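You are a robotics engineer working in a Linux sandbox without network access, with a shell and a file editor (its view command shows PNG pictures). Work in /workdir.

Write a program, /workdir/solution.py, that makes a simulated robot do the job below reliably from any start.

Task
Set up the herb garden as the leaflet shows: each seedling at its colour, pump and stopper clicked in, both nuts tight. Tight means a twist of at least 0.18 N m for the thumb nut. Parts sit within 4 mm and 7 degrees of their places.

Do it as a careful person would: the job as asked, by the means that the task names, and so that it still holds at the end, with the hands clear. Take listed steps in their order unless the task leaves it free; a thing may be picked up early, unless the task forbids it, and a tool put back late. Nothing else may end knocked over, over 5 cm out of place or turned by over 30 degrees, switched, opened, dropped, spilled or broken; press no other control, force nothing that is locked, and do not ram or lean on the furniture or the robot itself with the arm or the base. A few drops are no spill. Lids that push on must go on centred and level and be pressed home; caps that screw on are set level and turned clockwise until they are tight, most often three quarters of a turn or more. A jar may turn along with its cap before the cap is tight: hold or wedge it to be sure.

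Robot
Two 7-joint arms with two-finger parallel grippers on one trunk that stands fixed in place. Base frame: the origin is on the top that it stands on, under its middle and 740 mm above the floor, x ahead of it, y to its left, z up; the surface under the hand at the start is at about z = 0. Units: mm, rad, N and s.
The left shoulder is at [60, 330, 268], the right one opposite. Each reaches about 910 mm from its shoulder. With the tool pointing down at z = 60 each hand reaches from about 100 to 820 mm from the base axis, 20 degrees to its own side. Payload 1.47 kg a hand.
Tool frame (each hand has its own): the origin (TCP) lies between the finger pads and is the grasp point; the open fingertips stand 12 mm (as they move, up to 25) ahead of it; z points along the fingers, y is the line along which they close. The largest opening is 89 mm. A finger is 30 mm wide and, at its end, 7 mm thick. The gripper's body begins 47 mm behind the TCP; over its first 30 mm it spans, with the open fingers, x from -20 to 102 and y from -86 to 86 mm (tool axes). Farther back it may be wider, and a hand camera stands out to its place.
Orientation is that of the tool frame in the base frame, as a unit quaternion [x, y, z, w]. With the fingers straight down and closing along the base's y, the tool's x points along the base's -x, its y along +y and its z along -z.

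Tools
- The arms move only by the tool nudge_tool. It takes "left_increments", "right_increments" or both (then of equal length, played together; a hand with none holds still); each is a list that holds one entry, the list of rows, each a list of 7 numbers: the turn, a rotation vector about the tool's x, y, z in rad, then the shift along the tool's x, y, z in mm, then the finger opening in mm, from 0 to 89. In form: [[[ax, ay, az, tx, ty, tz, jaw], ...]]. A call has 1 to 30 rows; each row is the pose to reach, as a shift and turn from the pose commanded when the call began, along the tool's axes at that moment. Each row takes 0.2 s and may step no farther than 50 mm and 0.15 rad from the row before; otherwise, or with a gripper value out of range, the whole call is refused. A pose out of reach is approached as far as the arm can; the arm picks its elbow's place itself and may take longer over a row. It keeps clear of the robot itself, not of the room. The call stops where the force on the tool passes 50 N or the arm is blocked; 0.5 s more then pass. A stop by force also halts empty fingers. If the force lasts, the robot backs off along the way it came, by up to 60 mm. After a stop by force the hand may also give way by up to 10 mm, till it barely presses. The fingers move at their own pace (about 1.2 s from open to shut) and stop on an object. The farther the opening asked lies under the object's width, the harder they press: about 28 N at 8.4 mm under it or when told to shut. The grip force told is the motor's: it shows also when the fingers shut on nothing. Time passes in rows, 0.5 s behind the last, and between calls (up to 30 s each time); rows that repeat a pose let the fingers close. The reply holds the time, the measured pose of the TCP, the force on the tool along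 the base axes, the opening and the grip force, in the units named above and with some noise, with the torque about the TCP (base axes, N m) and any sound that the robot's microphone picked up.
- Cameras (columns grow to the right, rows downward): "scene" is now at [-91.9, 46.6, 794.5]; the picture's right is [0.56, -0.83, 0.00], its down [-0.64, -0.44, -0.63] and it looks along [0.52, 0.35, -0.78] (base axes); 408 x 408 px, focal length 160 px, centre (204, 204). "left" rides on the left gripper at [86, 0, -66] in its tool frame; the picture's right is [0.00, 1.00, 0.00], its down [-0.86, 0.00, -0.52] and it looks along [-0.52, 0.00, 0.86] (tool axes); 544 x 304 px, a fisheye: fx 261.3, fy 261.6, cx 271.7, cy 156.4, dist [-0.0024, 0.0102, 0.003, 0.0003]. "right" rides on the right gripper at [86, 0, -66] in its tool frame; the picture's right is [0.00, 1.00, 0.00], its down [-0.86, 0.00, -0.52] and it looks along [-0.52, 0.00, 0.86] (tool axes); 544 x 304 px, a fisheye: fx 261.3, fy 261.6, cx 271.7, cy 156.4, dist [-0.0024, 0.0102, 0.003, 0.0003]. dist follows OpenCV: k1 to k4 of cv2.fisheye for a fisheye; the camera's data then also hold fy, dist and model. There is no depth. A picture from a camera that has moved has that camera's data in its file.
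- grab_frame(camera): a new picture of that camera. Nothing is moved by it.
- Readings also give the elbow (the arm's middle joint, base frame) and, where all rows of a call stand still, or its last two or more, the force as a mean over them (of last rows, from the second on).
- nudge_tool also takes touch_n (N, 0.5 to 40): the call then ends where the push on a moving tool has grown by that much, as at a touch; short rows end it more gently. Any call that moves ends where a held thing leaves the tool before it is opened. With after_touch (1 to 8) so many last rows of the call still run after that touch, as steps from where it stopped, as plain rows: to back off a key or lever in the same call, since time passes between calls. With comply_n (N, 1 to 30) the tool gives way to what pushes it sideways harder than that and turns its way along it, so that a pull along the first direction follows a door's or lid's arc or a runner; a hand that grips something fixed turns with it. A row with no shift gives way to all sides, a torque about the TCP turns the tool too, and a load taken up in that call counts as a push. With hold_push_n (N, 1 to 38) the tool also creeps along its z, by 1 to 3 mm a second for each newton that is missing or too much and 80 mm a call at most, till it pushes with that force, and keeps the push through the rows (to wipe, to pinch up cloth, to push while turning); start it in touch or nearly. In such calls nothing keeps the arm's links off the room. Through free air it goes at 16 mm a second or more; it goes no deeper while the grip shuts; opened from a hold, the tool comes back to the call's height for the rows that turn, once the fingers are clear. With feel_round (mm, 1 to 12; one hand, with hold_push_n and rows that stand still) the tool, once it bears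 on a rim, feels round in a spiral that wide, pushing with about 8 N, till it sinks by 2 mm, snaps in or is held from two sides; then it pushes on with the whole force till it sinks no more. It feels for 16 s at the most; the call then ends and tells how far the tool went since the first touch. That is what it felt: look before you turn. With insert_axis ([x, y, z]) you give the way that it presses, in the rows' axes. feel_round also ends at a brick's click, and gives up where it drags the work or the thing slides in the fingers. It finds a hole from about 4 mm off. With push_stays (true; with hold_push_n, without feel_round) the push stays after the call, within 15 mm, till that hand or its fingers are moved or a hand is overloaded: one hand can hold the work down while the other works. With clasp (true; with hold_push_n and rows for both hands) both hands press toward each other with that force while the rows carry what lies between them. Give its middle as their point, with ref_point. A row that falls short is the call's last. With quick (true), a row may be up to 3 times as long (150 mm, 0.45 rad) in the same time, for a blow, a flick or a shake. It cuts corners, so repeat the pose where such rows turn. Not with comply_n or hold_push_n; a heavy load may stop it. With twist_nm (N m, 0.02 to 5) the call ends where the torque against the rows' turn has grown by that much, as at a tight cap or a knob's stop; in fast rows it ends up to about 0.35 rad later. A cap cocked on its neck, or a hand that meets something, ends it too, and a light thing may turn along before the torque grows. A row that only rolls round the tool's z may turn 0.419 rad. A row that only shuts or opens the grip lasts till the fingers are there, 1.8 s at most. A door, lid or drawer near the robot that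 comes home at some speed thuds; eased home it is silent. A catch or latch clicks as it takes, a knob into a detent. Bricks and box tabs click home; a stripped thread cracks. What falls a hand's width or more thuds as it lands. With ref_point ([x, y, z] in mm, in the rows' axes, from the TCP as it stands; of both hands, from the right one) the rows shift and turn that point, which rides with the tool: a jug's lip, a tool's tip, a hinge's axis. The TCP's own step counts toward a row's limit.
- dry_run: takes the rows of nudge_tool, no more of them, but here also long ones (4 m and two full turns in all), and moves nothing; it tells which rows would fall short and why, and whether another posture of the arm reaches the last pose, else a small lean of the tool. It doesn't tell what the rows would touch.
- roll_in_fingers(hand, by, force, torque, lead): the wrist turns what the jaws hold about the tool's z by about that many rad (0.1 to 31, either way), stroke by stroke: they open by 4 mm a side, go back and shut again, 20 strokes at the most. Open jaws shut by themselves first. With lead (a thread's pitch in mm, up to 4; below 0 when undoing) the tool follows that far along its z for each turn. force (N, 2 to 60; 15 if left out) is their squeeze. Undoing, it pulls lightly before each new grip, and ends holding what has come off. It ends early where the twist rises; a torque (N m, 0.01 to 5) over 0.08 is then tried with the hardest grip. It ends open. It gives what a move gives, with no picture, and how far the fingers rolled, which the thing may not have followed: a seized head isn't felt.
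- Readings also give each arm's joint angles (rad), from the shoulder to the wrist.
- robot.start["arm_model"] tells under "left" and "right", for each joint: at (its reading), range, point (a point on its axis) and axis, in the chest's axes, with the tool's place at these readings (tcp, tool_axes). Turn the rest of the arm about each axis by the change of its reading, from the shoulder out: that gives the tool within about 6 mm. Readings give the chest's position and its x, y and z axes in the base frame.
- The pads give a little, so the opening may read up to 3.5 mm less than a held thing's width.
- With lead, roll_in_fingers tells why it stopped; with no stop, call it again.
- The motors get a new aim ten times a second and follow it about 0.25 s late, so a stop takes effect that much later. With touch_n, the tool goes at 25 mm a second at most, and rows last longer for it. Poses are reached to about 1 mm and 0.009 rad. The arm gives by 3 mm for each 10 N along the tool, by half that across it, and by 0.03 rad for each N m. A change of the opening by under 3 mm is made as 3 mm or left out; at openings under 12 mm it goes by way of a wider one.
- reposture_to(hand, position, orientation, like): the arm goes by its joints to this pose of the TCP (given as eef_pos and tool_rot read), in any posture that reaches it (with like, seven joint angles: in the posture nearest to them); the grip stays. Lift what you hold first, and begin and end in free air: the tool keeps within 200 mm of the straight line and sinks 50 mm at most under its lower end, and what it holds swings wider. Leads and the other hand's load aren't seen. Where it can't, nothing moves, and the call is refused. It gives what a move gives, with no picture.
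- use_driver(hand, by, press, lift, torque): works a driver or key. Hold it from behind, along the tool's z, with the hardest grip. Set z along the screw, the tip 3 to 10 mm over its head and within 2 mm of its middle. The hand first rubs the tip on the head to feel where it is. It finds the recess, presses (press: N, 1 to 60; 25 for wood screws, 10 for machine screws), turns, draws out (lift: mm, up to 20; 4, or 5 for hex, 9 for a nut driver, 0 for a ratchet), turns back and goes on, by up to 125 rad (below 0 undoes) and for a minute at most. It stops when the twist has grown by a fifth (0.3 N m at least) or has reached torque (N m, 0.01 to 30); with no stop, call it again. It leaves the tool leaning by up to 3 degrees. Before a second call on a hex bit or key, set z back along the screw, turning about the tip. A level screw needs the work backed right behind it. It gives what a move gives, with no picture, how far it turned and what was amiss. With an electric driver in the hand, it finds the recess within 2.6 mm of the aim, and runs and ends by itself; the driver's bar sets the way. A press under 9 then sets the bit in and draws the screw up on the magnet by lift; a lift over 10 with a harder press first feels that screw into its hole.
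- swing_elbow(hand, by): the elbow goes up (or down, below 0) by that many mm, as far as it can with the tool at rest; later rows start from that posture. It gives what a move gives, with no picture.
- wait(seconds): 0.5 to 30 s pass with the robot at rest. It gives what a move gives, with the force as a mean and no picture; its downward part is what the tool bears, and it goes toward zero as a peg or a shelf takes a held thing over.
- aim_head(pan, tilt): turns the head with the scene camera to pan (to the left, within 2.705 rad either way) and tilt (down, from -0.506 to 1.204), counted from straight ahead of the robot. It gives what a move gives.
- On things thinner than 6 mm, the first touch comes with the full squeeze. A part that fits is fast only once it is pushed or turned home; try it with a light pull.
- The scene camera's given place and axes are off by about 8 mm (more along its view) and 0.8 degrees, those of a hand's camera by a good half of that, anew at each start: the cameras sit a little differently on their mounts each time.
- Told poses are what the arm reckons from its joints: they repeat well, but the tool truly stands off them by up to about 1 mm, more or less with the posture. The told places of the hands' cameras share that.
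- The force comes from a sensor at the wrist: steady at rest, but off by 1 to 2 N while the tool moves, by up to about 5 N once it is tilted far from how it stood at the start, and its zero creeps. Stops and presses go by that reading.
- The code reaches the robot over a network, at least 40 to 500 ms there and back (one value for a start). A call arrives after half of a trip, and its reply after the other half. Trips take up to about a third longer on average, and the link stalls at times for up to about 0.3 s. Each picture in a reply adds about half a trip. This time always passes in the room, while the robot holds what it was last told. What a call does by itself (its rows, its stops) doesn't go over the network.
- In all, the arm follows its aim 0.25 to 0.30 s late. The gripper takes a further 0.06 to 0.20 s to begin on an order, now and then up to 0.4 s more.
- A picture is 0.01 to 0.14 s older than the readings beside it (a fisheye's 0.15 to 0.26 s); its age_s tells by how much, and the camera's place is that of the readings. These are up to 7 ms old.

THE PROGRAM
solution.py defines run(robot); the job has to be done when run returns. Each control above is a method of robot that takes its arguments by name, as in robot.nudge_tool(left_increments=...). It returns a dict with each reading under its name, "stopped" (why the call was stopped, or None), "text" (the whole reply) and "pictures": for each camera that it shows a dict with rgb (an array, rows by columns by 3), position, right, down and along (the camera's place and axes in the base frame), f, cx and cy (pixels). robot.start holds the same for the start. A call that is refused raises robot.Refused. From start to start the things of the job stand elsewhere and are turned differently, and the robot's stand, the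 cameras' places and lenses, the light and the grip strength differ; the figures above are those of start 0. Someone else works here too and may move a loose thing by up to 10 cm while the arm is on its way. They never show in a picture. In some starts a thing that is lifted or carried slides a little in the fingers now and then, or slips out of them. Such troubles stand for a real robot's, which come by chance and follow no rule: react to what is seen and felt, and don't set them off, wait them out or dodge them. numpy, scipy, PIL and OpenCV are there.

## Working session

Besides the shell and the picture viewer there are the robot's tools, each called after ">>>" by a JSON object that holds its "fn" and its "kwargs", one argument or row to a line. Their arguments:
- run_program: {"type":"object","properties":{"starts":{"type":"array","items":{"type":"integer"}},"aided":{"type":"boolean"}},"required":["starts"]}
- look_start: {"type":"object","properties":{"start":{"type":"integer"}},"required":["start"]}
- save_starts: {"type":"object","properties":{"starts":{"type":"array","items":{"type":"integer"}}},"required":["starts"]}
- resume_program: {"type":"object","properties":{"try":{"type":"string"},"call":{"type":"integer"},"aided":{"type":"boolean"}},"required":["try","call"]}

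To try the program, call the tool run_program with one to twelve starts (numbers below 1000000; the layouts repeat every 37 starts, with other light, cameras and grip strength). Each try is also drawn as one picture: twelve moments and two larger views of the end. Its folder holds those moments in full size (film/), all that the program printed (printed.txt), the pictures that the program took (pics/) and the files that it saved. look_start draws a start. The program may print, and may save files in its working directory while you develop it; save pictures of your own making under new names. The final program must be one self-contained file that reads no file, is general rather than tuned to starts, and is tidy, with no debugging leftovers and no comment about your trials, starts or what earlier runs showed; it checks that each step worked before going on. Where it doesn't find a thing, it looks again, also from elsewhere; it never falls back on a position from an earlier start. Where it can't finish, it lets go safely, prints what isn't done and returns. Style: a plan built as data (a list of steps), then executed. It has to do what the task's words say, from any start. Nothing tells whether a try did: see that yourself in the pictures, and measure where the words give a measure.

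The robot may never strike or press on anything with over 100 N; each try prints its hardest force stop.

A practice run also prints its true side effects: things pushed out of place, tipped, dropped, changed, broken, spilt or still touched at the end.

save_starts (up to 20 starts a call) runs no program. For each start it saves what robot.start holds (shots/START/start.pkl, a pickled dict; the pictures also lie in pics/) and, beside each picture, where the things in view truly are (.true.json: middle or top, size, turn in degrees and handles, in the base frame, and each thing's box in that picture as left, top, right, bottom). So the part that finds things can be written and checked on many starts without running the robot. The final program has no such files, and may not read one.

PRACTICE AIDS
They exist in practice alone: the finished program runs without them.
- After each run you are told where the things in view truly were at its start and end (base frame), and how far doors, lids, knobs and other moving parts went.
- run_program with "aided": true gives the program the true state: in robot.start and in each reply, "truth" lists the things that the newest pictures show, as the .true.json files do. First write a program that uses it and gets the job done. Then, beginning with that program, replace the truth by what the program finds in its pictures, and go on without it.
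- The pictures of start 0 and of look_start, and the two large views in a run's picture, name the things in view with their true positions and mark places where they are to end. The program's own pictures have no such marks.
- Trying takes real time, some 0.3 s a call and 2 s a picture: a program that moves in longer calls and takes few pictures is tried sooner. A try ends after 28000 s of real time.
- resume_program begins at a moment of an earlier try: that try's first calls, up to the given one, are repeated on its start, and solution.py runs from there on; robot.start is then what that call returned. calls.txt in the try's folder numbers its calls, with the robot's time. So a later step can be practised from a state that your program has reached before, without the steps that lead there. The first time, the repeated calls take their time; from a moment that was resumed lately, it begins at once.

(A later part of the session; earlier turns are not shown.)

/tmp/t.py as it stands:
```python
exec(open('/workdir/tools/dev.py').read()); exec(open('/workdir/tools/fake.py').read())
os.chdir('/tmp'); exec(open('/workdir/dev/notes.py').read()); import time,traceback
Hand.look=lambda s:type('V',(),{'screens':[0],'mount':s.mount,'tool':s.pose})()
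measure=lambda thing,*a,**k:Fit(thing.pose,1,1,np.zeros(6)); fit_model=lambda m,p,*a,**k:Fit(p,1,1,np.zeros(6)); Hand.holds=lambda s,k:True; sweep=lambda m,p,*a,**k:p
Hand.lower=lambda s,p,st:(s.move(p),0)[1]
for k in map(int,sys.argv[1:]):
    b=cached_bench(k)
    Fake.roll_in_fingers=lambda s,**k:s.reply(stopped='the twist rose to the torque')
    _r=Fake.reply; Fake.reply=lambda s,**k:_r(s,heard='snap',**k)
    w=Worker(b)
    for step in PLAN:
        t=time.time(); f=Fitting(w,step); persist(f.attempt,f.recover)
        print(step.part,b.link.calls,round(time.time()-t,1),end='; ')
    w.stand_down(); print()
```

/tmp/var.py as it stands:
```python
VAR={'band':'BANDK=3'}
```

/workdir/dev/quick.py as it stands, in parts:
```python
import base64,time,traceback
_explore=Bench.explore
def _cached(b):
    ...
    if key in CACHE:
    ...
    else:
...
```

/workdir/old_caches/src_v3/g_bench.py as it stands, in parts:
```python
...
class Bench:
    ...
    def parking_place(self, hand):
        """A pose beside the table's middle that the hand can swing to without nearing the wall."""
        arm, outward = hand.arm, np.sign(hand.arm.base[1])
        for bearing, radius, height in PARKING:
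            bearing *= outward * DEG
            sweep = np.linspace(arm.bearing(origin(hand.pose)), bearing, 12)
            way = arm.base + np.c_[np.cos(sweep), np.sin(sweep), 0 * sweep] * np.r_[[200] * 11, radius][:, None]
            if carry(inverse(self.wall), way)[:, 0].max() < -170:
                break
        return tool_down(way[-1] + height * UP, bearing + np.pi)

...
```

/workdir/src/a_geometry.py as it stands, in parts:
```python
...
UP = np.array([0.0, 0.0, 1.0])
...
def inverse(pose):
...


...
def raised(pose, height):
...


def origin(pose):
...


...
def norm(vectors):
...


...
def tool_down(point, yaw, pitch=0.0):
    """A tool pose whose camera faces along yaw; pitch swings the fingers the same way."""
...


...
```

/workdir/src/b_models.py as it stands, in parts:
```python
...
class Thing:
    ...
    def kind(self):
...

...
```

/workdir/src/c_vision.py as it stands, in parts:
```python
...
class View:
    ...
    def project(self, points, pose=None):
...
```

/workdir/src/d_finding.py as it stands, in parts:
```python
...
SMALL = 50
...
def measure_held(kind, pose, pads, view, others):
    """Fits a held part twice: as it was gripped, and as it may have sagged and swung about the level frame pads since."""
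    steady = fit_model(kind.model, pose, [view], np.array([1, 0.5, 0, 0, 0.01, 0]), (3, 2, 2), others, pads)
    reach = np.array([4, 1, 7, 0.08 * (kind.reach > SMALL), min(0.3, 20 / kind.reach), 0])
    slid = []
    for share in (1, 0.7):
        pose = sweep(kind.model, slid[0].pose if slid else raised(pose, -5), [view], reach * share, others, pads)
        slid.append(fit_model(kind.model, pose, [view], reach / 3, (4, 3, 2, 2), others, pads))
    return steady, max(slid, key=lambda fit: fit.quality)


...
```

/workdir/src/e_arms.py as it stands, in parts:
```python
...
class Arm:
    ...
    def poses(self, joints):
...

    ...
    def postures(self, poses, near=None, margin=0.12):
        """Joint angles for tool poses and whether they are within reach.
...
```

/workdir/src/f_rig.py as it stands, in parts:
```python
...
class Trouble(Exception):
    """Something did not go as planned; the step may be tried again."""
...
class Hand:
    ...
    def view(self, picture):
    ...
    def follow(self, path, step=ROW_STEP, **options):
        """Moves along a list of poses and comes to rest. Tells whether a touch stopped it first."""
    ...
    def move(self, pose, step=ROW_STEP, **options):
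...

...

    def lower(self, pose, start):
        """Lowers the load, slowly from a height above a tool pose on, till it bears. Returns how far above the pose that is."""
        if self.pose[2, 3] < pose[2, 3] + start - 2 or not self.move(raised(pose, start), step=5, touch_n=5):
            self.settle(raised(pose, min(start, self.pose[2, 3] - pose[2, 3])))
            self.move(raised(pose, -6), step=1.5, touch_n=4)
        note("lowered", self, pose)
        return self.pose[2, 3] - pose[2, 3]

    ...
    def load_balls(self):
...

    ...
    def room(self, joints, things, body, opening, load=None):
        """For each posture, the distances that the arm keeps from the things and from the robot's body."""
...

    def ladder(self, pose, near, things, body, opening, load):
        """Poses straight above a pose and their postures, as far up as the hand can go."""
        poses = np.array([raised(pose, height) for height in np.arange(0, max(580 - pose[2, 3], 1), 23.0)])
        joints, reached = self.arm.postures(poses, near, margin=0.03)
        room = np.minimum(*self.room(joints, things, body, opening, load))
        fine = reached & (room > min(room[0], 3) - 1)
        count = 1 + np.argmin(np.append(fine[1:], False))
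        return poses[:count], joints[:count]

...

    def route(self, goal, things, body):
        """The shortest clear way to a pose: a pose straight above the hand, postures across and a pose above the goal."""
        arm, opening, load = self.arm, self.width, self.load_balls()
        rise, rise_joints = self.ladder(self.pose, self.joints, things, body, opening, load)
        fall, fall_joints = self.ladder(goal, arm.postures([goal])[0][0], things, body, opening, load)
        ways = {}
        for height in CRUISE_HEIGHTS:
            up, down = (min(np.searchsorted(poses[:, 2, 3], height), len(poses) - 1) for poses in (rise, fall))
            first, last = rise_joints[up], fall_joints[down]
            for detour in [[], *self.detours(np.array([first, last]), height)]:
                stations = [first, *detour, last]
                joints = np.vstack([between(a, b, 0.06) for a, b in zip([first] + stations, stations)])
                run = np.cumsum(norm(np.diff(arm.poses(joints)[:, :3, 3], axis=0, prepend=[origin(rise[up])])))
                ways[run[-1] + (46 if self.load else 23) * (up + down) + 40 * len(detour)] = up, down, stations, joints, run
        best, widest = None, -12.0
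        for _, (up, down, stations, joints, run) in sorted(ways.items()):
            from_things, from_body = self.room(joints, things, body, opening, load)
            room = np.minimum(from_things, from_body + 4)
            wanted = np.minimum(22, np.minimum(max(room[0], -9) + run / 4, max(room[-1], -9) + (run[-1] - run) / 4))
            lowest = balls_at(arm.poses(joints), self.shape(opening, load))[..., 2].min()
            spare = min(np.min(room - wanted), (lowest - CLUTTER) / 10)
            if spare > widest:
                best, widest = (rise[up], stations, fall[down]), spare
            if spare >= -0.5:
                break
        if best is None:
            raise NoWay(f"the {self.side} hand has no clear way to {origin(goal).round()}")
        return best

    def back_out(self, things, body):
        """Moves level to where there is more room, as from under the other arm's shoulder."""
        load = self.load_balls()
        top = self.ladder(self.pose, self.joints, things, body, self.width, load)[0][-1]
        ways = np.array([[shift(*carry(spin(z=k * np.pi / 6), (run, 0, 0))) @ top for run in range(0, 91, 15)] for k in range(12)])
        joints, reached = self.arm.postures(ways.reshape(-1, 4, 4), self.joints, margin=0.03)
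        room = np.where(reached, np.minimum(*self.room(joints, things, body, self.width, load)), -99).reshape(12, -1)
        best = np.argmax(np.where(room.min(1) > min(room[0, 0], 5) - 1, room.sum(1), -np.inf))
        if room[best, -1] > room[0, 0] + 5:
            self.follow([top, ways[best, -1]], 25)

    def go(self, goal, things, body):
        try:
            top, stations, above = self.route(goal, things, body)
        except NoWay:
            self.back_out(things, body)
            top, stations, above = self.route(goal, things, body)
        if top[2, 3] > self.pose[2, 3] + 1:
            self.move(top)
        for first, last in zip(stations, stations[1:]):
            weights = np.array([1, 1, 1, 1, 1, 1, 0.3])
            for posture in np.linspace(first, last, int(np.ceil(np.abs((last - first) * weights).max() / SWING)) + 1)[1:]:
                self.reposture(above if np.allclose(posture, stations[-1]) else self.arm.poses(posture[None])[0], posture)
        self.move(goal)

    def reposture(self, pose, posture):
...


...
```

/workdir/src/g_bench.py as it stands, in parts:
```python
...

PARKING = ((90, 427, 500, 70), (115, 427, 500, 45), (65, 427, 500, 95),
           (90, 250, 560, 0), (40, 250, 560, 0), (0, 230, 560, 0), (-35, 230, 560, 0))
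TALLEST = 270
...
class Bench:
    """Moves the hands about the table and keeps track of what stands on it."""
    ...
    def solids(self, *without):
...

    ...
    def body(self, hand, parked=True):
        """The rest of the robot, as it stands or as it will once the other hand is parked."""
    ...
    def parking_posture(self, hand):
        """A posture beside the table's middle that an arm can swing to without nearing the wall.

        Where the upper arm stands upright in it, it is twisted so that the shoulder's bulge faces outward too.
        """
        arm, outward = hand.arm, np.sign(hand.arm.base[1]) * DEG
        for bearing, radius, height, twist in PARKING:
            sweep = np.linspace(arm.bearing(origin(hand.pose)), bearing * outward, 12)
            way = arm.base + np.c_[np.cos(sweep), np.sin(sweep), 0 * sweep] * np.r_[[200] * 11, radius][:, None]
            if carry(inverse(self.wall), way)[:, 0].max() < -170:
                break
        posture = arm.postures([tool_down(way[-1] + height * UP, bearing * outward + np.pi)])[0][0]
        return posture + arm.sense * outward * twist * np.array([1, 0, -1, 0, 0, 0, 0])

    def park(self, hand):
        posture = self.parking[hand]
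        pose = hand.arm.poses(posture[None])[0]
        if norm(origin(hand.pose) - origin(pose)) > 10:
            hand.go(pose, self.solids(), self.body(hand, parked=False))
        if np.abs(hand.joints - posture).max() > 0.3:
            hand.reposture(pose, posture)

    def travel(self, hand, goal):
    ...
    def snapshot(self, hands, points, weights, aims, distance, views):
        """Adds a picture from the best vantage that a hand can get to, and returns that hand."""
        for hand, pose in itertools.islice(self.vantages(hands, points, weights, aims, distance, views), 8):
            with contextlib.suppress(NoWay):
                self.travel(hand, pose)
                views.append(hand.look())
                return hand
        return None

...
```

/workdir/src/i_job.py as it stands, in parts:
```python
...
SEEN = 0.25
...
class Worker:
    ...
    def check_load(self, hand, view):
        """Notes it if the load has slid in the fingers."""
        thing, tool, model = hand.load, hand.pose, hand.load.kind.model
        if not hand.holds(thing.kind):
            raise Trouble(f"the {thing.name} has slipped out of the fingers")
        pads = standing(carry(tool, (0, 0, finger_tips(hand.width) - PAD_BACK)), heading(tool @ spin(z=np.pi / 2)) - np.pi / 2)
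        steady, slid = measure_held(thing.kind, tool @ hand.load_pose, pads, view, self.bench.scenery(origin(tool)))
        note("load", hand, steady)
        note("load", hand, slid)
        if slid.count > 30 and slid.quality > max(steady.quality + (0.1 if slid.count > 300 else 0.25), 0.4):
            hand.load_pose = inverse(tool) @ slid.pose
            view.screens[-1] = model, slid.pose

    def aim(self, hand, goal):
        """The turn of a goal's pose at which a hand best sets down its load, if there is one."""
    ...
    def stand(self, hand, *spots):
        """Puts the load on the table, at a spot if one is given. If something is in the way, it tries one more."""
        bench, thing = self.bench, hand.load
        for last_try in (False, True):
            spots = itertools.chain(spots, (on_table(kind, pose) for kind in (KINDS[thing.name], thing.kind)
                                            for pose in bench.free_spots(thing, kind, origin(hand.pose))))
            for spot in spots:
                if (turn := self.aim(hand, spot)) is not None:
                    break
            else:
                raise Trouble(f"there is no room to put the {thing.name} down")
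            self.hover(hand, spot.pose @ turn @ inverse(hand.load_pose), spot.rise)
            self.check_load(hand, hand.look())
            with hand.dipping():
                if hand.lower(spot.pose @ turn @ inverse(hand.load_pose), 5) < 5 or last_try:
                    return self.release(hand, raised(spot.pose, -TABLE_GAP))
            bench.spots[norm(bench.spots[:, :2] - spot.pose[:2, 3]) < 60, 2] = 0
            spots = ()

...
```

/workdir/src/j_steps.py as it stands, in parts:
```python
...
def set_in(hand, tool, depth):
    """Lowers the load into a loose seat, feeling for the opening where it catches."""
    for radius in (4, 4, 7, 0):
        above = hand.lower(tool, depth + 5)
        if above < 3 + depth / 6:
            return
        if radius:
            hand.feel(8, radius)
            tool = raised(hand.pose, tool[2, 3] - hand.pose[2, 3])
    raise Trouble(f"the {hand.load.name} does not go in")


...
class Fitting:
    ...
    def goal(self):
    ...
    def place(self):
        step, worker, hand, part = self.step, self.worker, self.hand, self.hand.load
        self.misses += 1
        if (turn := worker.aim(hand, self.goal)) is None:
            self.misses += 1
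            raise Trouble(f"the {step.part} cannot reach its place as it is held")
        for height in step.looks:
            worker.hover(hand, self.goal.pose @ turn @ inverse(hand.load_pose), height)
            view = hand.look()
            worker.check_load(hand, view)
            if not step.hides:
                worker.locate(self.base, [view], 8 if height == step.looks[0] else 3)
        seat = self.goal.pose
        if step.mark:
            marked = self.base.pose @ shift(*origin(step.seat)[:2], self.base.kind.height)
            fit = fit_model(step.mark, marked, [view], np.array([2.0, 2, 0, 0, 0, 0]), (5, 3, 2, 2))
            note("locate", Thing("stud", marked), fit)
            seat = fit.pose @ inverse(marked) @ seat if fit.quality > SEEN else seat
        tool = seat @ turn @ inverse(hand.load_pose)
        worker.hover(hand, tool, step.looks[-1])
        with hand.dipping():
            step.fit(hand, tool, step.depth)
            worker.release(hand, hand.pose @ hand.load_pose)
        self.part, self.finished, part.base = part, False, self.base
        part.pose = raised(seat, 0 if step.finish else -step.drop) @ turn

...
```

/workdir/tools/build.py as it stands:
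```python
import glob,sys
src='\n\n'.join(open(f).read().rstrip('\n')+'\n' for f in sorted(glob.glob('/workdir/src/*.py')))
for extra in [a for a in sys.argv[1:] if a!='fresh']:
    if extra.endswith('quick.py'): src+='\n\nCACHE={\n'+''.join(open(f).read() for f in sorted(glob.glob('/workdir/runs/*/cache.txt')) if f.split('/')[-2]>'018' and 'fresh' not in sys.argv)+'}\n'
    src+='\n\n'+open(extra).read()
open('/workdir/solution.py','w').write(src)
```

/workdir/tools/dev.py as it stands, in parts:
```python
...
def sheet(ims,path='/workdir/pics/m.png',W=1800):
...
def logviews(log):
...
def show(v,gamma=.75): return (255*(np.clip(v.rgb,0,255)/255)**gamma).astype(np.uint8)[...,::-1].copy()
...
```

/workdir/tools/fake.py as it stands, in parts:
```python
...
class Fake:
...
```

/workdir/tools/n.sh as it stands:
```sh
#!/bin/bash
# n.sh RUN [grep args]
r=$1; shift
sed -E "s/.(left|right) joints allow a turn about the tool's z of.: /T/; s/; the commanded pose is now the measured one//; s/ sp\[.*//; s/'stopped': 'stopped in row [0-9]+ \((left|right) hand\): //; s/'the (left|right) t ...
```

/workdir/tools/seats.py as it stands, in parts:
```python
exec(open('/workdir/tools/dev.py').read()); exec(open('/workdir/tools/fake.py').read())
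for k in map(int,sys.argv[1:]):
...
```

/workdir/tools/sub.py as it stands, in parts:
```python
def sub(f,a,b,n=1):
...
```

```bash
cd /workdir; cat > /tmp/e.py <<'E'
import sys; sys.path.insert(0,'/workdir/tools')
from sub import sub
sub('g_bench.py','''PARKING = ((90, 427, 500, 70), (115, 427, 500, 45), (65, 427, 500, 95),
           (90, 250, 560, 0), (40, 250, 560, 0), (0, 230, 560, 0), (-35, 230, 560, 0))''',
'''PARKING = ((150, 500, 430), (90, 250, 560), (40, 250, 560), (0, 230, 560), (-35, 230, 560))''')
sub('g_bench.py','''        """A posture beside the table's middle that an arm can swing to without nearing the wall.

        Where the upper arm stands upright in it, it is twisted so that the shoulder's bulge faces outward too.
        """
''','''        """A posture as far from the other arm's work as an arm can swing to without nearing the wall."""
''')
sub('g_bench.py','for bearing, radius, height, twist in PARKING:','for bearing, radius, height in PARKING:')
sub('g_bench.py','''        posture = arm.postures([tool_down(way[-1] + height * UP, bearing * outward + np.pi)])[0][0]
        return posture + arm.sense * outward * twist * np.array([1, 0, -1, 0, 0, 0, 0])
''','''        return arm.postures([tool_down(way[-1] + height * UP, bearing * outward + np.pi)])[0][0]
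''')
sub('g_bench.py','''        posture = self.parking[hand]
        pose = hand.arm.poses(posture[None])[0]
        if norm(origin(hand.pose) - origin(pose)) > 10:
            hand.go(pose, self.solids(), self.body(hand, parked=False))
        if np.abs(hand.joints - posture).max() > 0.3:
            hand.reposture(pose, posture)
''','''        pose = hand.arm.poses(self.parking[hand][None])[0]
        if norm(origin(hand.pose) - origin(pose)) > 10:
            hand.go(pose, self.solids(), self.body(hand, parked=False))
''')
sub('f_rig.py','''    def ladder(self, pose, near, things, body, opening, load):
        """Poses straight above a pose and their postures, as far up as the hand can go."""''',
'''    def ladder(self, pose, near, things, body, opening, load, berth=3):
        """Poses straight above a pose and their postures, as far up as the hand can go and keep a berth."""''')
sub('f_rig.py','fine = reached & (room > min(room[0], 3) - 1)','fine = reached & (room > min(room[0], berth) - 1)')
sub('f_rig.py','''    def route(self, goal, things, body):
        """The shortest clear way to a pose: a pose straight above the hand, postures across and a pose above the goal."""
        arm, opening, load = self.arm, self.width, self.load_balls()
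        rise, rise_joints = self.ladder(self.pose, self.joints, things, body, opening, load)
        fall, fall_joints = self.ladder(goal, arm.postures([goal])[0][0], things, body, opening, load)
''','''    def route(self, goal, things, body, wary):
        """The shortest clear way to a pose: a pose straight above the hand, postures across and a pose above the goal."""
        arm, opening, load = self.arm, self.width, self.load_balls()
        (rise, rise_joints), (fall, fall_joints) = (self.ladder(pose, near, things, body, opening, load, 20 if wary else 3)
                                                    for pose, near in ((self.pose, self.joints), (goal, arm.postures([goal])[0][0])))
''')
sub('f_rig.py','room = np.minimum(from_things, from_body + 4)','room = np.minimum(from_things, from_body * (0.45 if wary else 1) + 4)')
sub('f_rig.py','''        try:
            top, stations, above = self.route(goal, things, body)
        except NoWay:
            self.back_out(things, body)
            top, stations, above = self.route(goal, things, body)
        if top[2, 3]''','''        """Goes to a pose. If that fails, it backs out and tries once more, keeping farther from the robot's body."""
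        try:
            self.traverse(*self.route(goal, things, body, wary=False), goal)
        except NoWay:
            self.back_out(things, body)
            self.traverse(*self.route(goal, things, body, wary=True), goal)

    def traverse(self, top, stations, above, goal):
        if top[2, 3]''')
sub('f_rig.py','''        top = self.ladder(self.pose, self.joints, things, body, self.width, load)[0][-1]''','''        top = self.ladder(self.pose, self.joints, things, body, self.width, load, 20)[0][-1]''')
sub('f_rig.py','''            self.follow([top, ways[best, -1]], 25)
''','''            with contextlib.suppress(NoWay):
                self.follow([top, ways[best, -1]], 25)
''')
sub('f_rig.py','''    def lower(self, pose, start):
        """Lowers the load, slowly from a height above a tool pose on, till it bears. Returns how far above the pose that is."""''',
'''    def lower(self, pose, start, end=-7):
        """Lowers the load till it bears, slowly between two heights above a tool pose. Returns the height that it got to."""''')
sub('f_rig.py','self.move(raised(pose, -6), step=1.5, touch_n=4)','self.move(raised(pose, end), step=1.5, touch_n=4)')
sub('i_job.py','if hand.lower(spot.pose @ turn @ inverse(hand.load_pose), 5) < 5 or last_try:','if hand.lower(spot.pose @ turn @ inverse(hand.load_pose), 5, -22) < 5 or last_try:')
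sub('i_job.py','''        """Notes it if the load has slid in the fingers."""''','''        """Notes it if a long load has sagged or swung in the fingers. Tells whether its pose there is known."""''')
sub('i_job.py','''has slipped out of the fingers")
''','''has slipped out of the fingers")
        if thing.kind.reach < SMALL:
            return True
''')
sub('i_job.py','''            view.screens[-1] = model, slid.pose
''','''            view.screens[-1] = model, slid.pose
        return max(steady.quality, slid.quality) > SEEN
''')
sub('d_finding.py','reach = np.array([4, 1, 7, 0.08 * (kind.reach > SMALL), min(0.3, 20 / kind.reach), 0])','reach = np.array([4, 1, 7, 0.08, 20 / kind.reach, 0])')
sub('j_steps.py','''        if above < 3 + depth / 6:
            return
''','''        if above < -5.5:
            break
        if above < 3 + depth / 6:
            return
''')
sub('j_steps.py','''        self.misses += 1
        if (turn := worker.aim(hand, self.goal)) is None:
            self.misses += 1
            raise Trouble(f"the {step.part} cannot reach its place as it is held")
''','''        self.misses += 1
        if (turn := worker.aim(hand, self.goal)) is None:
            self.misses += 1
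            raise Trouble(f"the {step.part} cannot reach its place as it is held")
''')
sub('j_steps.py','''            worker.check_load(hand, view)
            if not step.hides:''','''            if not worker.check_load(hand, view):
                raise Trouble(f"the {step.part} has moved in the fingers")
            if not step.hides:''')
E
python3 /tmp/e.py; cat > /tmp/q.py <<'E'
import sys; sys.path.insert(0,'/workdir/tools')
from dev import *
exec(open('/workdir/tools/fake.py').read())
for k in (0,1,6,33,34):
    b=Bench(Fake(k))
    print(k,[(b.parking[h].round(2),h.arm.poses(b.parking[h][None])[0][:3,3].round()) for h in b.hands])
E
python3 /tmp/q.py; timeout 500 python3 tools/seats.py 0 9 13 16 17 21 22 23 27 28 32 35
```

```text
0 [(array([-2.62,  0.15,  0.  ,  1.27,  0.  ,  1.72,  0.  ]), array([-373.,  580.,  430.])), (array([-2.62,  0.15,  0.  ,  1.27,  0.  ,  1.72, -0.  ]), array([-373., -580.,  430.]))]
1 [(array([-2.62,  0.15,  0.  ,  1.27,  0.  ,  1.72,  0.  ]), array([-373.,  580.,  430.])), (array([-2.62,  0.15,  0.  ,  1.27, -0.  ,  1.72, -0.  ]), array([-373., -580.,  430.]))]
6 [(array([ 0.  , -0.48,  0.  ,  1.46,  0.  ,  2.16,  0.  ]), array([290., 330., 560.])), (array([-2.62,  0.15,  0.  ,  1.27,  0.  ,  1.72, -0.  ]), array([-373., -580.,  430.]))]
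33 [(array([ 0.61, -0.48,  0.  ,  1.46, -0.  ,  2.16, -0.  ]), array([248., 198., 560.])), (array([-2.62,  0.15,  0.  ,  1.27, -0.  ,  1.72, -0.  ]), array([-373., -580.,  430.]))]
34 [(array([-2.62,  0.15,  0.  ,  1.27, -0.  ,  1.72, -0.  ]), array([-373.,  580.,  430.])), (array([ 0.61, -0.48,  0.  ,  1.46,  0.  ,  2.16,  0.  ]), array([ 249., -198.,  560.]))]
0 
9 
13 
16 
17 
21 
22 
23 deck1 4/4 5/5 4/4
27 
28 
32 
35 
```

```bash
cd /workdir; sed -i 's/PARKING = ((150, 500, 430)/PARKING = ((150, 540, 410)/' src/g_bench.py; timeout 550 python3 tools/t.py 27 23 33 2>&1 | tail; python3 tools/build.py dev/notes.py dev/quick.py dev/record.py
```

```text
  File "/workdir/src/j_steps.py", line 150, in holder
    hand, self.misses = self.worker.fetch(loose, self.goal), 0
                        ~~~~~~~~~~~~~~~~~^^^^^^^^^^^^^^^^^^
  File "/workdir/src/i_job.py", line 63, in fetch
    self.stand(self.pick(best_grasp(bench, [thing], spot, bench.hands), spot), spot)
    ~~~~~~~~~~^^^^^^^^^^^^^^^^^^^^^^^^^^^^^^^^^^^^^^^^^^^^^^^^^^^^^^^^^^^^^^^^^^^^^^
  File "/workdir/src/i_job.py", line 195, in stand
    if hand.lower(spot.pose @ turn @ inverse(hand.load_pose), 5, -22) < 5 or last_try:
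       ~~~~~~~~~~^^^^^^^^^^^^^^^^^^^^^^^^^^^^^^^^^^^^^^^^^^^^^^^^^^^^
TypeError: <lambda>() takes 3 positional arguments but 4 were given
```

>>> {"fn": "run_program", "kwargs": {
  "starts": [27,23,34,35,36,1],
  "aided": true
}}

```text
start 27: the program ran to its end; ended at 1908 s after 853 calls; force stops 0; side effects: none; picture: runs/032_start27/film.png
truly, at the start (base frame, mm): herb garden tank middle [239.0, 395.0, 35.0], turned -90.0 degrees; planting deck middle [192.0, 663.0, 22.0], turned 175.0 degrees; net basket middle [207.0, -87.0, 26.0], turned -97.0 degrees; basil seedling middle [282.0, 66.0, 43.0], turned 125.0 degrees; net basket middle [533.0, 55.0, 26.0], turned 6.0 degrees; thyme seedling middle [233.0, 121.0, 43.0], turned -89.0 degrees; net basket middle [297.0, -77.0, 26.0], turned 172.0 degrees; mint seedling middle [353.0, 138.0, 43.0], turned 136.0 degrees; net basket middle [-7.0, 122.0, 26.0], turned -109.0 degrees; sage seedling middle [248.0, -5.0, 47.0], turned -90.0 degrees; lamp post middle [221.0, 823.0, 115.0], turned -102.0 degrees; lamp post middle [284.0, 810.0, 115.0], turned -102.0 degrees; grow lamp middle [413.0, 407.0, 22.0], turned -90.0 degrees; water pump middle [121.0, 206.0, 17.0], turned -97.0 degrees; thumb nut middle [295.0, 125.0, 10.0], turned -146.0 degrees; thumb nut middle [291.0, 179.0, 10.0], turned 86.0 degrees
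truly, at the end (base frame, mm): herb garden tank middle [235.0, 403.0, 35.0], turned -90.0 degrees; planting deck middle [235.0, 404.0, 72.0], turned -90.0 degrees; net basket middle [238.0, 444.0, 52.0], turned -80.0 degrees; basil seedling middle [237.0, 503.0, 72.0], turned -143.0 degrees; net basket middle [237.0, 503.0, 52.0], turned 90.0 degrees; thyme seedling middle [238.0, 444.0, 72.0], turned -13.0 degrees; net basket middle [238.0, 328.0, 52.0], turned 118.0 degrees; mint seedling middle [237.0, 386.0, 72.0], turned -178.0 degrees; net basket middle [238.0, 386.0, 52.0], turned 58.0 degrees; sage seedling middle [238.0, 328.0, 72.0], turned -165.0 degrees; lamp post middle [238.0, 239.0, 115.0], turned 90.0 degrees; lamp post middle [235.0, 567.0, 115.0], turned 179.0 degrees; grow lamp middle [235.0, 402.0, 204.0], turned -89.0 degrees; thumb nut middle [234.0, 567.0, 219.0], turned -41.0 degrees; thumb nut middle [237.0, 238.0, 219.0], turned -64.0 degrees; filler stopper middle [237.0, 282.0, 70.0], turned 91.0 degrees
Trying again: the basket is not where it was
Trying again: the basket is not where it was
Trying again: the basket does not go in
Trying again: the basket does not go in
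Trying again: the basket is not where it was
Trying again: stopped (right hand): the held thing left the tool; the commanded pose is now the measured one

start 23: the program ran to its end; ended at 1656 s after 752 calls; force stops 0; side effects: none; picture: runs/032_start23/film.png
truly, at the start (base frame, mm): herb garden tank middle [130.0, 203.0, 35.0], turned 0.0 degrees; planting deck middle [285.0, 490.0, 25.0], turned 12.0 degrees; net basket middle [167.0, 62.0, 26.0], turned 0.0 degrees; basil seedling middle [352.0, -205.0, 47.0], turned -90.0 degrees; net basket middle [258.0, -134.0, 26.0], turned -104.0 degrees; thyme seedling middle [146.0, -237.0, 43.0], turned -88.0 degrees; net basket middle [536.0, -197.0, 26.0], turned 6.0 degrees; mint seedling middle [348.0, -340.0, 43.0], turned 25.0 degrees; net basket middle [415.0, -97.0, 26.0], turned 173.0 degrees; sage seedling middle [455.0, -262.0, 43.0], turned -179.0 degrees; lamp post middle [350.0, 655.0, 115.0], turned -124.0 degrees; lamp post middle [404.0, 620.0, 115.0], turned -124.0 degrees; grow lamp middle [439.0, 201.0, 19.0], turned 81.0 degrees; water pump middle [194.0, -103.0, 17.0], turned -95.0 degrees; thumb nut middle [472.0, -37.0, 10.0], turned -2.0 degrees; thumb nut middle [490.0, -90.0, 10.0], turned -148.0 degrees
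truly, at the end (base frame, mm): herb garden tank middle [124.0, 199.0, 35.0], turned 0.0 degrees; planting deck middle [125.0, 200.0, 72.0], turned 0.0 degrees; net basket middle [85.0, 203.0, 52.0], turned 1.0 degrees; basil seedling middle [27.0, 203.0, 72.0], turned -120.0 degrees; net basket middle [143.0, 203.0, 52.0], turned 134.0 degrees; thyme seedling middle [86.0, 203.0, 72.0], turned 168.0 degrees; net basket middle [202.0, 202.0, 52.0], turned 64.0 degrees; mint seedling middle [143.0, 203.0, 72.0], turned -36.0 degrees; net basket middle [27.0, 203.0, 52.0], turned 109.0 degrees; sage seedling middle [202.0, 201.0, 72.0], turned -74.0 degrees; lamp post middle [288.0, 200.0, 115.0], turned 179.0 degrees; lamp post middle [-39.0, 199.0, 115.0], turned 89.0 degrees; grow lamp middle [123.0, 199.0, 204.0], turned 180.0 degrees; thumb nut middle [-39.0, 199.0, 219.0], turned -5.0 degrees; thumb nut middle [288.0, 200.0, 219.0], turned -23.0 degrees; filler stopper middle [247.0, 200.0, 70.0], turned 0.0 degrees
Trying again: the left hand met something at [134. 200. 297.]
Trying again: the left hand met something at [134. 200. 298.]
Trying again: the lamp is not where it was

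start 34: the program ran to its end; ended at 1478 s after 638 calls; force stops 0; side effects: none; picture: runs/032_start34/film.png
truly, at the start (base frame, mm): herb garden tank middle [392.0, 347.0, 35.0], turned -52.0 degrees; planting deck middle [620.0, 368.0, 26.0], turned -53.0 degrees; net basket middle [334.0, -232.0, 26.0], turned -35.0 degrees; basil seedling middle [161.0, -264.0, 43.0], turned 142.0 degrees; net basket middle [289.0, 233.0, 26.0], turned 102.0 degrees; thyme seedling middle [-15.0, 141.0, 43.0], turned 94.0 degrees; net basket middle [261.0, 69.0, 26.0], turned 158.0 degrees; mint seedling middle [216.0, -195.0, 47.0], turned -129.0 degrees; net basket middle [-58.0, -113.0, 26.0], turned -109.0 degrees; sage seedling middle [61.0, -221.0, 43.0], turned -28.0 degrees; lamp post middle [649.0, 554.0, 115.0], turned -125.0 degrees; lamp post middle [702.0, 518.0, 115.0], turned -125.0 degrees; grow lamp middle [419.0, 26.0, 22.0], turned -128.0 degrees; water pump middle [146.0, 86.0, 17.0], turned 51.0 degrees; thumb nut middle [249.0, -32.0, 10.0], turned -61.0 degrees; thumb nut middle [260.0, -118.0, 10.0], turned -33.0 degrees
truly, at the end (base frame, mm): herb garden tank middle [393.0, 347.0, 35.0], turned -52.0 degrees; planting deck middle [393.0, 349.0, 72.0], turned -52.0 degrees; net basket middle [406.0, 337.0, 52.0], turned -154.0 degrees; basil seedling middle [335.0, 427.0, 72.0], turned 35.0 degrees; net basket middle [370.0, 382.0, 52.0], turned 146.0 degrees; thyme seedling middle [370.0, 383.0, 72.0], turned -32.0 degrees; net basket middle [335.0, 428.0, 52.0], turned -128.0 degrees; mint seedling middle [407.0, 337.0, 72.0], turned 45.0 degrees; net basket middle [441.0, 291.0, 52.0], turned -52.0 degrees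; sage seedling middle [442.0, 292.0, 72.0], turned -169.0 degrees; lamp post middle [292.0, 477.0, 115.0], turned -54.0 degrees; lamp post middle [494.0, 218.0, 115.0], turned -53.0 degrees; grow lamp middle [394.0, 347.0, 204.0], turned -52.0 degrees; thumb nut middle [494.0, 218.0, 219.0], turned -151.0 degrees; thumb nut middle [292.0, 477.0, 219.0], turned -168.0 degrees; filler stopper middle [468.0, 253.0, 70.0], turned 128.0 degrees
Trying again: reposture_to was refused: it found no way there; nothing moved
Trying again: reposture_to was refused: it found no way there; nothing moved

start 35: the program crashed; ended at 3778 s after 2000 calls; force stops 0; side effects: none; picture: runs/032_start35/film.png
truly, at the start (base frame, mm): herb garden tank middle [193.0, 579.0, 35.0], turned 27.0 degrees; planting deck middle [174.0, 829.0, 24.0], turned -173.0 degrees; net basket middle [133.0, 229.0, 26.0], turned -9.0 degrees; basil seedling middle [306.0, 9.0, 43.0], turned 74.0 degrees; net basket middle [210.0, 378.0, 26.0], turned -124.0 degrees; thyme seedling middle [113.0, 154.0, 43.0], turned 87.0 degrees; net basket middle [593.0, 315.0, 26.0], turned 127.0 degrees; mint seedling middle [406.0, 145.0, 47.0], turned -90.0 degrees; net basket middle [496.0, 135.0, 26.0], turned -61.0 degrees; sage seedling middle [341.0, 65.0, 43.0], turned -84.0 degrees; lamp post middle [385.0, 1018.0, 115.0], turned -127.0 degrees; grow lamp middle [463.0, 580.0, 22.0], turned -90.0 degrees; water pump middle [238.0, 288.0, 17.0], turned 65.0 degrees; thumb nut middle [402.0, 370.0, 10.0], turned -100.0 degrees; thumb nut middle [461.0, 217.0, 10.0], turned 109.0 degrees; filler stopper middle [395.0, 317.0, 13.0], turned -158.0 degrees
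truly, at the end (base frame, mm): herb garden tank middle [197.0, 577.0, 35.0], turned 27.0 degrees; planting deck middle [197.0, 578.0, 72.0], turned 27.0 degrees; net basket middle [263.0, 615.0, 52.0], turned 45.0 degrees; basil seedling middle [108.0, 536.0, 72.0], turned -158.0 degrees; net basket middle [212.0, 588.0, 52.0], turned -56.0 degrees; thyme seedling middle [161.0, 561.0, 72.0], turned -129.0 degrees; net basket middle [161.0, 561.0, 52.0], turned -90.0 degrees; mint seedling middle [212.0, 587.0, 72.0], turned -111.0 degrees; net basket middle [108.0, 535.0, 52.0], turned 12.0 degrees; sage seedling middle [264.0, 614.0, 72.0], turned 104.0 degrees; lamp post middle [385.0, 1018.0, 115.0], turned -127.0 degrees; lamp post middle [436.0, 979.0, 115.0], turned -127.0 degrees; grow lamp middle [463.0, 580.0, 22.0], turned -90.0 degrees; thumb nut middle [402.0, 370.0, 10.0], turned -100.0 degrees; thumb nut middle [461.0, 217.0, 10.0], turned 109.0 degrees; seedling holder middle [325.0, 145.0, 12.0], turned -90.0 degrees
Trying again: the post is not where it was
Trying again: the post is not where it was
Trying again: the post is not where it was
Trying again: the post is not where it was
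Trying again: the post is not where it was
Trying again: the post is not where it was
Trying again: the post is not where it was
budget

start 36: the program ran to its end; ended at 1794 s after 785 calls; force stops 0; side effects: none; picture: runs/032_start36/film.png
truly, at the start (base frame, mm): herb garden tank middle [298.0, 285.0, 35.0], turned -82.0 degrees; planting deck middle [393.0, 587.0, 26.0], turned -4.0 degrees; net basket middle [179.0, 27.0, 26.0], turned -40.0 degrees; basil seedling middle [354.0, -137.0, 47.0], turned -86.0 degrees; net basket middle [518.0, -99.0, 26.0], turned 133.0 degrees; thyme seedling middle [46.0, -118.0, 43.0], turned -143.0 degrees; net basket middle [469.0, 55.0, 26.0], turned -27.0 degrees; mint seedling middle [408.0, -133.0, 47.0], turned -86.0 degrees; net basket middle [476.0, -253.0, 26.0], turned -82.0 degrees; sage seedling middle [174.0, -236.0, 43.0], turned 118.0 degrees; lamp post middle [326.0, 692.0, 115.0], turned -92.0 degrees; lamp post middle [390.0, 690.0, 115.0], turned -92.0 degrees; grow lamp middle [460.0, 288.0, 22.0], turned -93.0 degrees; water pump middle [52.0, 140.0, 17.0], turned 76.0 degrees; thumb nut middle [254.0, 56.0, 10.0], turned -163.0 degrees; thumb nut middle [367.0, -23.0, 10.0], turned 92.0 degrees
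truly, at the end (base frame, mm): herb garden tank middle [295.0, 291.0, 35.0], turned -82.0 degrees; planting deck middle [296.0, 291.0, 72.0], turned -82.0 degrees; net basket middle [301.0, 273.0, 52.0], turned 86.0 degrees; basil seedling middle [285.0, 388.0, 72.0], turned -49.0 degrees; net basket middle [292.0, 330.0, 52.0], turned -7.0 degrees; thyme seedling middle [293.0, 330.0, 72.0], turned -106.0 degrees; net basket middle [284.0, 388.0, 52.0], turned 9.0 degrees; mint seedling middle [302.0, 272.0, 72.0], turned 102.0 degrees; net basket middle [309.0, 215.0, 52.0], turned -58.0 degrees; sage seedling middle [309.0, 215.0, 72.0], turned 81.0 degrees; lamp post middle [318.0, 129.0, 115.0], turned -174.0 degrees; lamp post middle [273.0, 454.0, 115.0], turned 6.0 degrees; grow lamp middle [296.0, 290.0, 204.0], turned -82.0 degrees; thumb nut middle [273.0, 454.0, 219.0], turned 57.0 degrees; thumb nut middle [318.0, 129.0, 219.0], turned -125.0 degrees; filler stopper middle [313.0, 170.0, 70.0], turned -83.0 degrees

start 1: the program ran to its end; ended at 1738 s after 733 calls; force stops 0; side effects: none; picture: runs/032_start1/film.png
truly, at the start (base frame, mm): herb garden tank middle [135.0, 178.0, 35.0], turned 0.0 degrees; planting deck middle [417.0, 460.0, 26.0], turned 8.0 degrees; net basket middle [226.0, -413.0, 26.0], turned 170.0 degrees; basil seedling middle [302.0, -305.0, 47.0], turned -90.0 degrees; net basket middle [407.0, -410.0, 26.0], turned -52.0 degrees; thyme seedling middle [109.0, -223.0, 43.0], turned -21.0 degrees; net basket middle [256.0, -13.0, 26.0], turned 162.0 degrees; mint seedling middle [445.0, -287.0, 43.0], turned 8.0 degrees; net basket middle [400.0, -206.0, 26.0], turned -150.0 degrees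; sage seedling middle [181.0, -236.0, 43.0], turned 160.0 degrees; lamp post middle [97.0, 562.0, 115.0], turned -121.0 degrees; lamp post middle [151.0, 529.0, 115.0], turned -121.0 degrees; grow lamp middle [397.0, 90.0, 22.0], turned -93.0 degrees; water pump middle [112.0, -158.0, 17.0], turned 37.0 degrees; thumb nut middle [331.0, -150.0, 10.0], turned -102.0 degrees; thumb nut middle [400.0, -128.0, 10.0], turned -159.0 degrees
truly, at the end (base frame, mm): herb garden tank middle [132.0, 167.0, 35.0], turned 2.0 degrees; planting deck middle [133.0, 169.0, 72.0], turned 2.0 degrees; net basket middle [210.0, 173.0, 52.0], turned 153.0 degrees; basil seedling middle [36.0, 169.0, 72.0], turned -149.0 degrees; net basket middle [151.0, 172.0, 52.0], turned -80.0 degrees; thyme seedling middle [94.0, 170.0, 72.0], turned -140.0 degrees; net basket middle [35.0, 169.0, 52.0], turned -18.0 degrees; mint seedling middle [152.0, 173.0, 72.0], turned -141.0 degrees; net basket middle [93.0, 170.0, 52.0], turned 121.0 degrees; sage seedling middle [209.0, 173.0, 72.0], turned 117.0 degrees; lamp post middle [-32.0, 163.0, 115.0], turned 90.0 degrees; lamp post middle [296.0, 173.0, 115.0], turned 1.0 degrees; grow lamp middle [132.0, 168.0, 204.0], turned -178.0 degrees; thumb nut middle [-31.0, 163.0, 219.0], turned 173.0 degrees; thumb nut middle [296.0, 173.0, 219.0], turned -157.0 degrees
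Trying again: the deck does not go in
Trying again: the deck does not go in
```

```bash
cd /workdir; tools/n.sh 032_start35 | awk '/STEP post/{f=1} f' | cut -c1-170 | head -60; tools/n.sh 032_start35 | head -30 | cut -c1-150 | grep -E "locate post|STEP"
```

```text
 439   848 STEP post
 439   848 pick post left c0.6 pitch 10 at [320.8 -257.6 6.0]
 448   864 locate post q0.29 n73 [7.8 -10.6 0.0][0.0 0.0 54.6] at [332.6 -251.9 6.0] T[52.4 1269.9 0.0]t0
 451   868 locate post q0.18 n106 [3.0 1.8 0.0][0.0 0.0 -11.4] at [329.2 -251.0 6.0] T[55.8 1269.0 0.0]t0
 451   868 TROUBLE the post is not where it was
 493   949 locate post q0.11 n158 [-4.4 10.0 0.0][0.0 0.0 36.1] at [211.0 -287.1 6.0] T[225.0 1266.1 0.0]t0
 589  1138 locate post q0.14 n190 [-1.0 7.9 0.0][0.0 0.0 46.0] at [393.0 -330.7 6.0] T[43.0 1309.7 0.0]t0
 646  1246 locate post q0.00 n193 [-0.8 0.9 0.0][0.0 0.0 -11.5] at [378.4 -189.4 6.0] T[57.6 1168.4 0.0]t0
 646  1246 pick post left c0.6 pitch 10 at [379.5 -189.1 6.0]
 665  1280 locate post q0.00 n71 [-3.5 -6.2 0.0][0.0 0.0 13.5] at [383.3 -195.1 6.0] T[1.7 1213.1 0.0]t0
 665  1280 TROUBLE the post is not where it was
 728  1398 locate post q0.19 n191 [5.2 4.1 0.0][0.0 0.0 36.7] at [325.5 -311.9 6.0] T[59.5 1329.9 0.0]t0
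 786  1504 locate post q0.00 n194 [-2.3 -0.8 0.0][0.0 0.0 -10.0] at [213.4 -218.7 6.0] T[222.6 1197.7 0.0]t0
 843  1607 locate post q0.13 n194 [-11.4 -8.5 0.0][0.0 0.0 9.9] at [370.5 -278.4 6.0] T[65.5 1257.4 0.0]t0
 843  1607 pick post left c0.8 pitch 10 at [379.3 -267.3 6.0]
 862  1643 locate post q0.00 n55 [1.8 -1.1 0.0][0.0 0.0 -17.1] at [381.3 -267.9 6.0] T[3.7 1285.9 0.0]t0
 862  1643 TROUBLE the post is not where it was
 941  1799 locate post q0.18 n190 [10.3 -0.2 0.0][0.0 0.0 42.3] at [257.3 -342.5 6.0] T[127.7 1360.5 0.0]t0
1006  1925 locate post q0.12 n189 [7.9 -8.8 0.0][0.0 0.0 33.8] at [471.3 -260.9 6.0] T[-86.3 1278.9 0.0]t0
1022  1952 locate post q0.00 n192 [6.4 3.8 0.0][0.0 0.0 16.3] at [282.8 -158.0 6.0] T[102.2 1176.0 0.0]t0
1022  1952 pick post left c0.6 pitch 10 at [285.0 -165.1 6.0]
1041  1987 locate post q0.00 n71 [-7.1 4.7 0.0][0.0 0.0 -8.5] at [278.7 -170.9 6.0] T[157.3 1149.9 0.0]t0
1041  1987 TROUBLE the post is not where it was
1142  2171 locate post q0.16 n341 [-89.2 -27.0 2.0][-122.2 -10.3 -122.2] at [211.7 -352.8 8.0] T[115.5 1339.7 107.0]t0
1253  2383 locate post q0.00 n194 [-1.1 -0.5 0.0][0.0 0.0 -3.1] at [196.5 -194.8 6.0] T[239.5 1173.8 0.0]t0
1312  2488 locate post q0.04 n193 [-13.4 5.8 0.0][0.0 0.0 29.8] at [313.3 -232.8 6.0] T[71.7 1250.8 0.0]t0
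1312  2488 pick post left c0.8 pitch 10 at [324.5 -223.3 6.0]
1331  2524 locate post q0.00 n92 [0.4 0.2 0.0][0.0 0.0 3.6] at [324.5 -222.9 6.0] T[111.5 1201.9 0.0]t0
1331  2524 TROUBLE the post is not where it was
1453  2765 locate post q0.00 n190 [2.6 -6.3 0.0][0.0 0.0 -6.4] at [70.3 -85.5 6.0] T[365.7 1064.5 0.0]t0
1515  2877 locate post q0.00 n161 [-1.3 -8.0 0.0][0.0 0.0 -0.6] at [262.9 -250.2 6.0] T[122.1 1268.2 0.0]t0
1596  3027 locate post q0.00 n196 [-4.3 -1.6 0.0][0.0 0.0 16.8] at [443.7 -243.3 6.0] T[-58.7 1261.3 0.0]t0
1596  3027 pick post left c0.7 pitch 10 at [443.1 -238.8 6.0]
1615  3061 locate post q0.26 n92 [8.0 -0.6 0.0][0.0 0.0 48.9] at [445.5 -231.1 6.0] T[-60.5 1249.1 0.0]t0
1618  3066 locate post q0.00 n89 [-0.2 0.8 0.0][0.0 0.0 -4.2] at [444.9 -231.7 6.0] T[-59.9 1249.7 0.0]t0
1618  3066 TROUBLE the post is not where it was
1749  3316 locate post q0.19 n392 [-0.0 11.7 194.7][173.8 0.0 0.0] at [441.3 -324.1 8.0] T[38.7 1341.6 107.0]t0
1808  3426 locate post q0.18 n193 [7.8 3.0 0.0][0.0 0.0 6.1] at [375.2 -336.7 6.0] T[9.8 1354.7 0.0]t0
1832  3466 locate post q0.13 n194 [-11.7 -1.4 0.0][0.0 0.0 41.4] at [247.7 -217.4 6.0] T[137.3 1235.4 0.0]t0
1832  3466 pick post left c0.7 pitch 10 at [251.7 -206.4 6.0]
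1851  3501 locate post q0.00 n74 [-3.2 -3.7 0.0][0.0 0.0 -19.8] at [253.6 -210.9 6.0] T[131.4 1228.9 0.0]t0
1851  3501 TROUBLE the post is not where it was
1880  3548 locate post q0.20 n193 [-8.4 4.6 0.0][0.0 0.0 87.6] at [355.1 -313.8 6.0] T[29.9 1331.8 0.0]t0
1979  3736 locate post q0.04 n152 [-13.5 -5.8 -0.0][0.0 0.0 -10.1] at [34.8 -181.8 6.0] T[350.2 1199.8 0.0]t0
  91   177 STEP pump
 160   328 STEP deck
```

View /workdir/runs/032_start35/film.png

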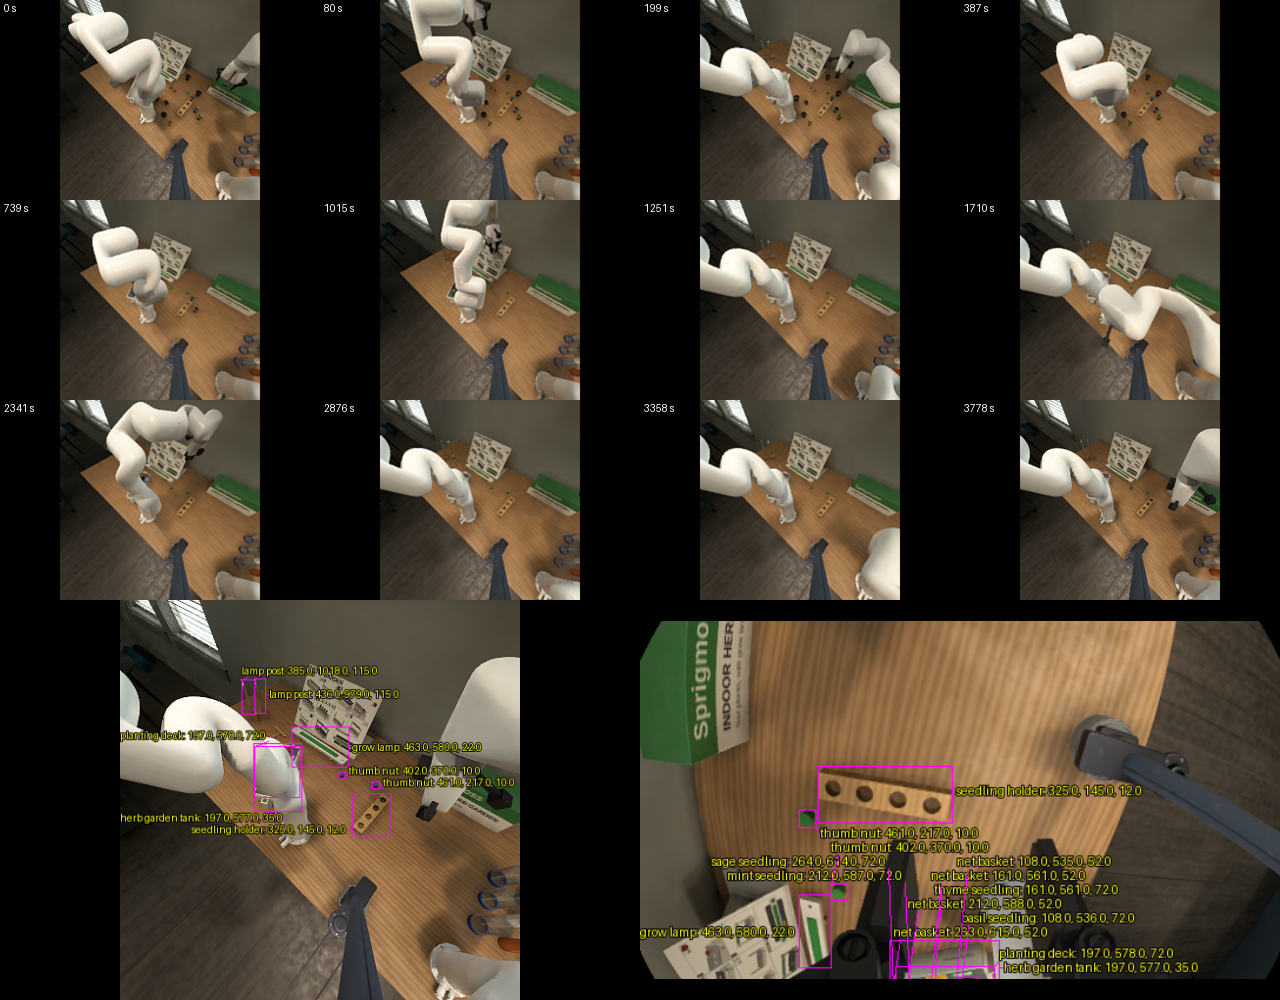

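```bash
cd /workdir; cat tools/ev2.py; cat > /tmp/q.py <<'E'
import sys; sys.path.insert(0,'/workdir/tools')
from dev import *
import base64
log=pickle.load(open('/workdir/runs/032_start35/log.pkl','rb'))[:92]
for n,kw,r in log:
    for p in r['pictures'].values(): p['rgb']=cv2.imdecode(np.frombuffer(p['rgb'],np.uint8),1)
pickle.dump(log,open('/tmp/l35.pk','wb'))
V=logviews(log)
poses,mounts,spots=pickle.loads(base64.b64decode(list(eval('{'+open('/workdir/runs/032_start35/cache.txt').read()+'}').values())[0]))
print([origin(p).round() for p in poses[-2:]])
print([(v.call,v.side) for v in V])
ims=[]
for v in V[:14]:
    im=show(v)
    for P in [(385,1018,196),(436,979,196)]:
        cv2.circle(im,tuple(np.int32(v.project(np.array(P,float)))),12,(0,0,255),1)
    for p in poses[-2:]:
        cv2.circle(im,tuple(np.int32(v.project(origin(p)+190*UP))),8,(255,255,0),1)
    ims.append(im)
sheet(ims,W=1640)
E
python3 /tmp/q.py
```

```text
# margins of the chart scores: true place against the best false one
exec(open('/workdir/tools/dev.py').read()); exec(open('/workdir/tools/fake.py').read()); import time,resource
cv2.setNumThreads(1)
part,N=int(sys.argv[1]),int(sys.argv[2])
VAR={'old':'BANDK=1e3;RIM=lambda e,rim,mean:((1 - mean(e, rim)) / 2) ** 3'}
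exec(open('/tmp/var.py').read())
res={}
for f in sorted(glob.glob('/workdir/surveys/*start*.pkl'))[part::2]:
    run=os.path.basename(f)[:-4]; k=int(run.split('start')[1]); log,V,_=loadsurvey(run)
    f=Fake(k%37); f.start=log[0][2]; b=Bench(f); T=truths(k)
    barred = HEAD_POLE + [solid for hand in b.hands for solid in hand.arm.column()]
    trust=lambda p:1/(1+(abs(carry(inverse(b.wall),p)[1]-b.middle-100)/700)**4)
    kn=f'/workdir/surveys/known_{k}_{run[:3]}.pk'
    if not os.path.exists(kn):
        search(Chart(V,b.wall,*b.area,4.0),b.things,barred,trust); P=[]
        for n,kind in KINDS.items():
            tt=[Q for c,Q,_ in T if c==n]; ff=[t.pose for t in b.named(n) if t.pose is not None]
            ff=[F for F in ff if all(norm((carry(F,(0,0,kind.height/2))-carry(Q,(0,0,kind.height/2)))[:2])>20 for Q in tt)]
            P+=[(n,Q) for Q in (tt+ff)[:kind.count]]
        pickle.dump(P,open(kn,'wb'))
    P=pickle.load(open(kn,'rb')); ch=Chart(V[:N],b.wall,*b.area,4.0); taken=list(barred)
    for n,kind in KINDS.items():
        mine=[Thing(n,Q) for c,Q in P if c==n]
        if kind.reach<40:
          for name,code in VAR.items():
            exec(code); ch.findings.clear()
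            G=[(s,Thing(n,p).middle) for rest in [shift(z=kind.support),*map(kind.fallen,kind.tilts)] for s,p in ch.peaks(kind,rest)]
            G=[(s*trust(m),m) for s,m in G if all(x.distance(m*(1,1,0)+UP)>8 for x in taken)]
            tr=min(max([s for s,m in G if norm((m-t.middle)[:2])<16]+[0.01]) for t in mine)
            fa=max([(s,tuple(m[:2].round())) for s,m in G if all(norm((m-t.middle)[:2])>30 for t in mine)]+[(0.01,())])
            res[name,n,run]=(tr,*fa)
        for t in mine:
            ch.claim(kind,t.pose); taken+=[p.placed(shift(z=-t.pose[2,3])@t.pose) for p in kind.hull]
pickle.dump(res,open(f'/tmp/res{part}.pk','wb'))
[array([437., 979.,   6.]), array([ 321., -258.,    6.])]
[(13, 'left'), (17, 'left'), (21, 'left'), (29, 'left'), (37, 'left'), (40, 'left'), (44, 'left'), (49, 'left'), (57, 'left'), (60, 'left'), (63, 'left'), (66, 'left'), (69, 'left'), (82, 'right'), (85, 'right'), (88, 'right'), (91, 'right')]
```

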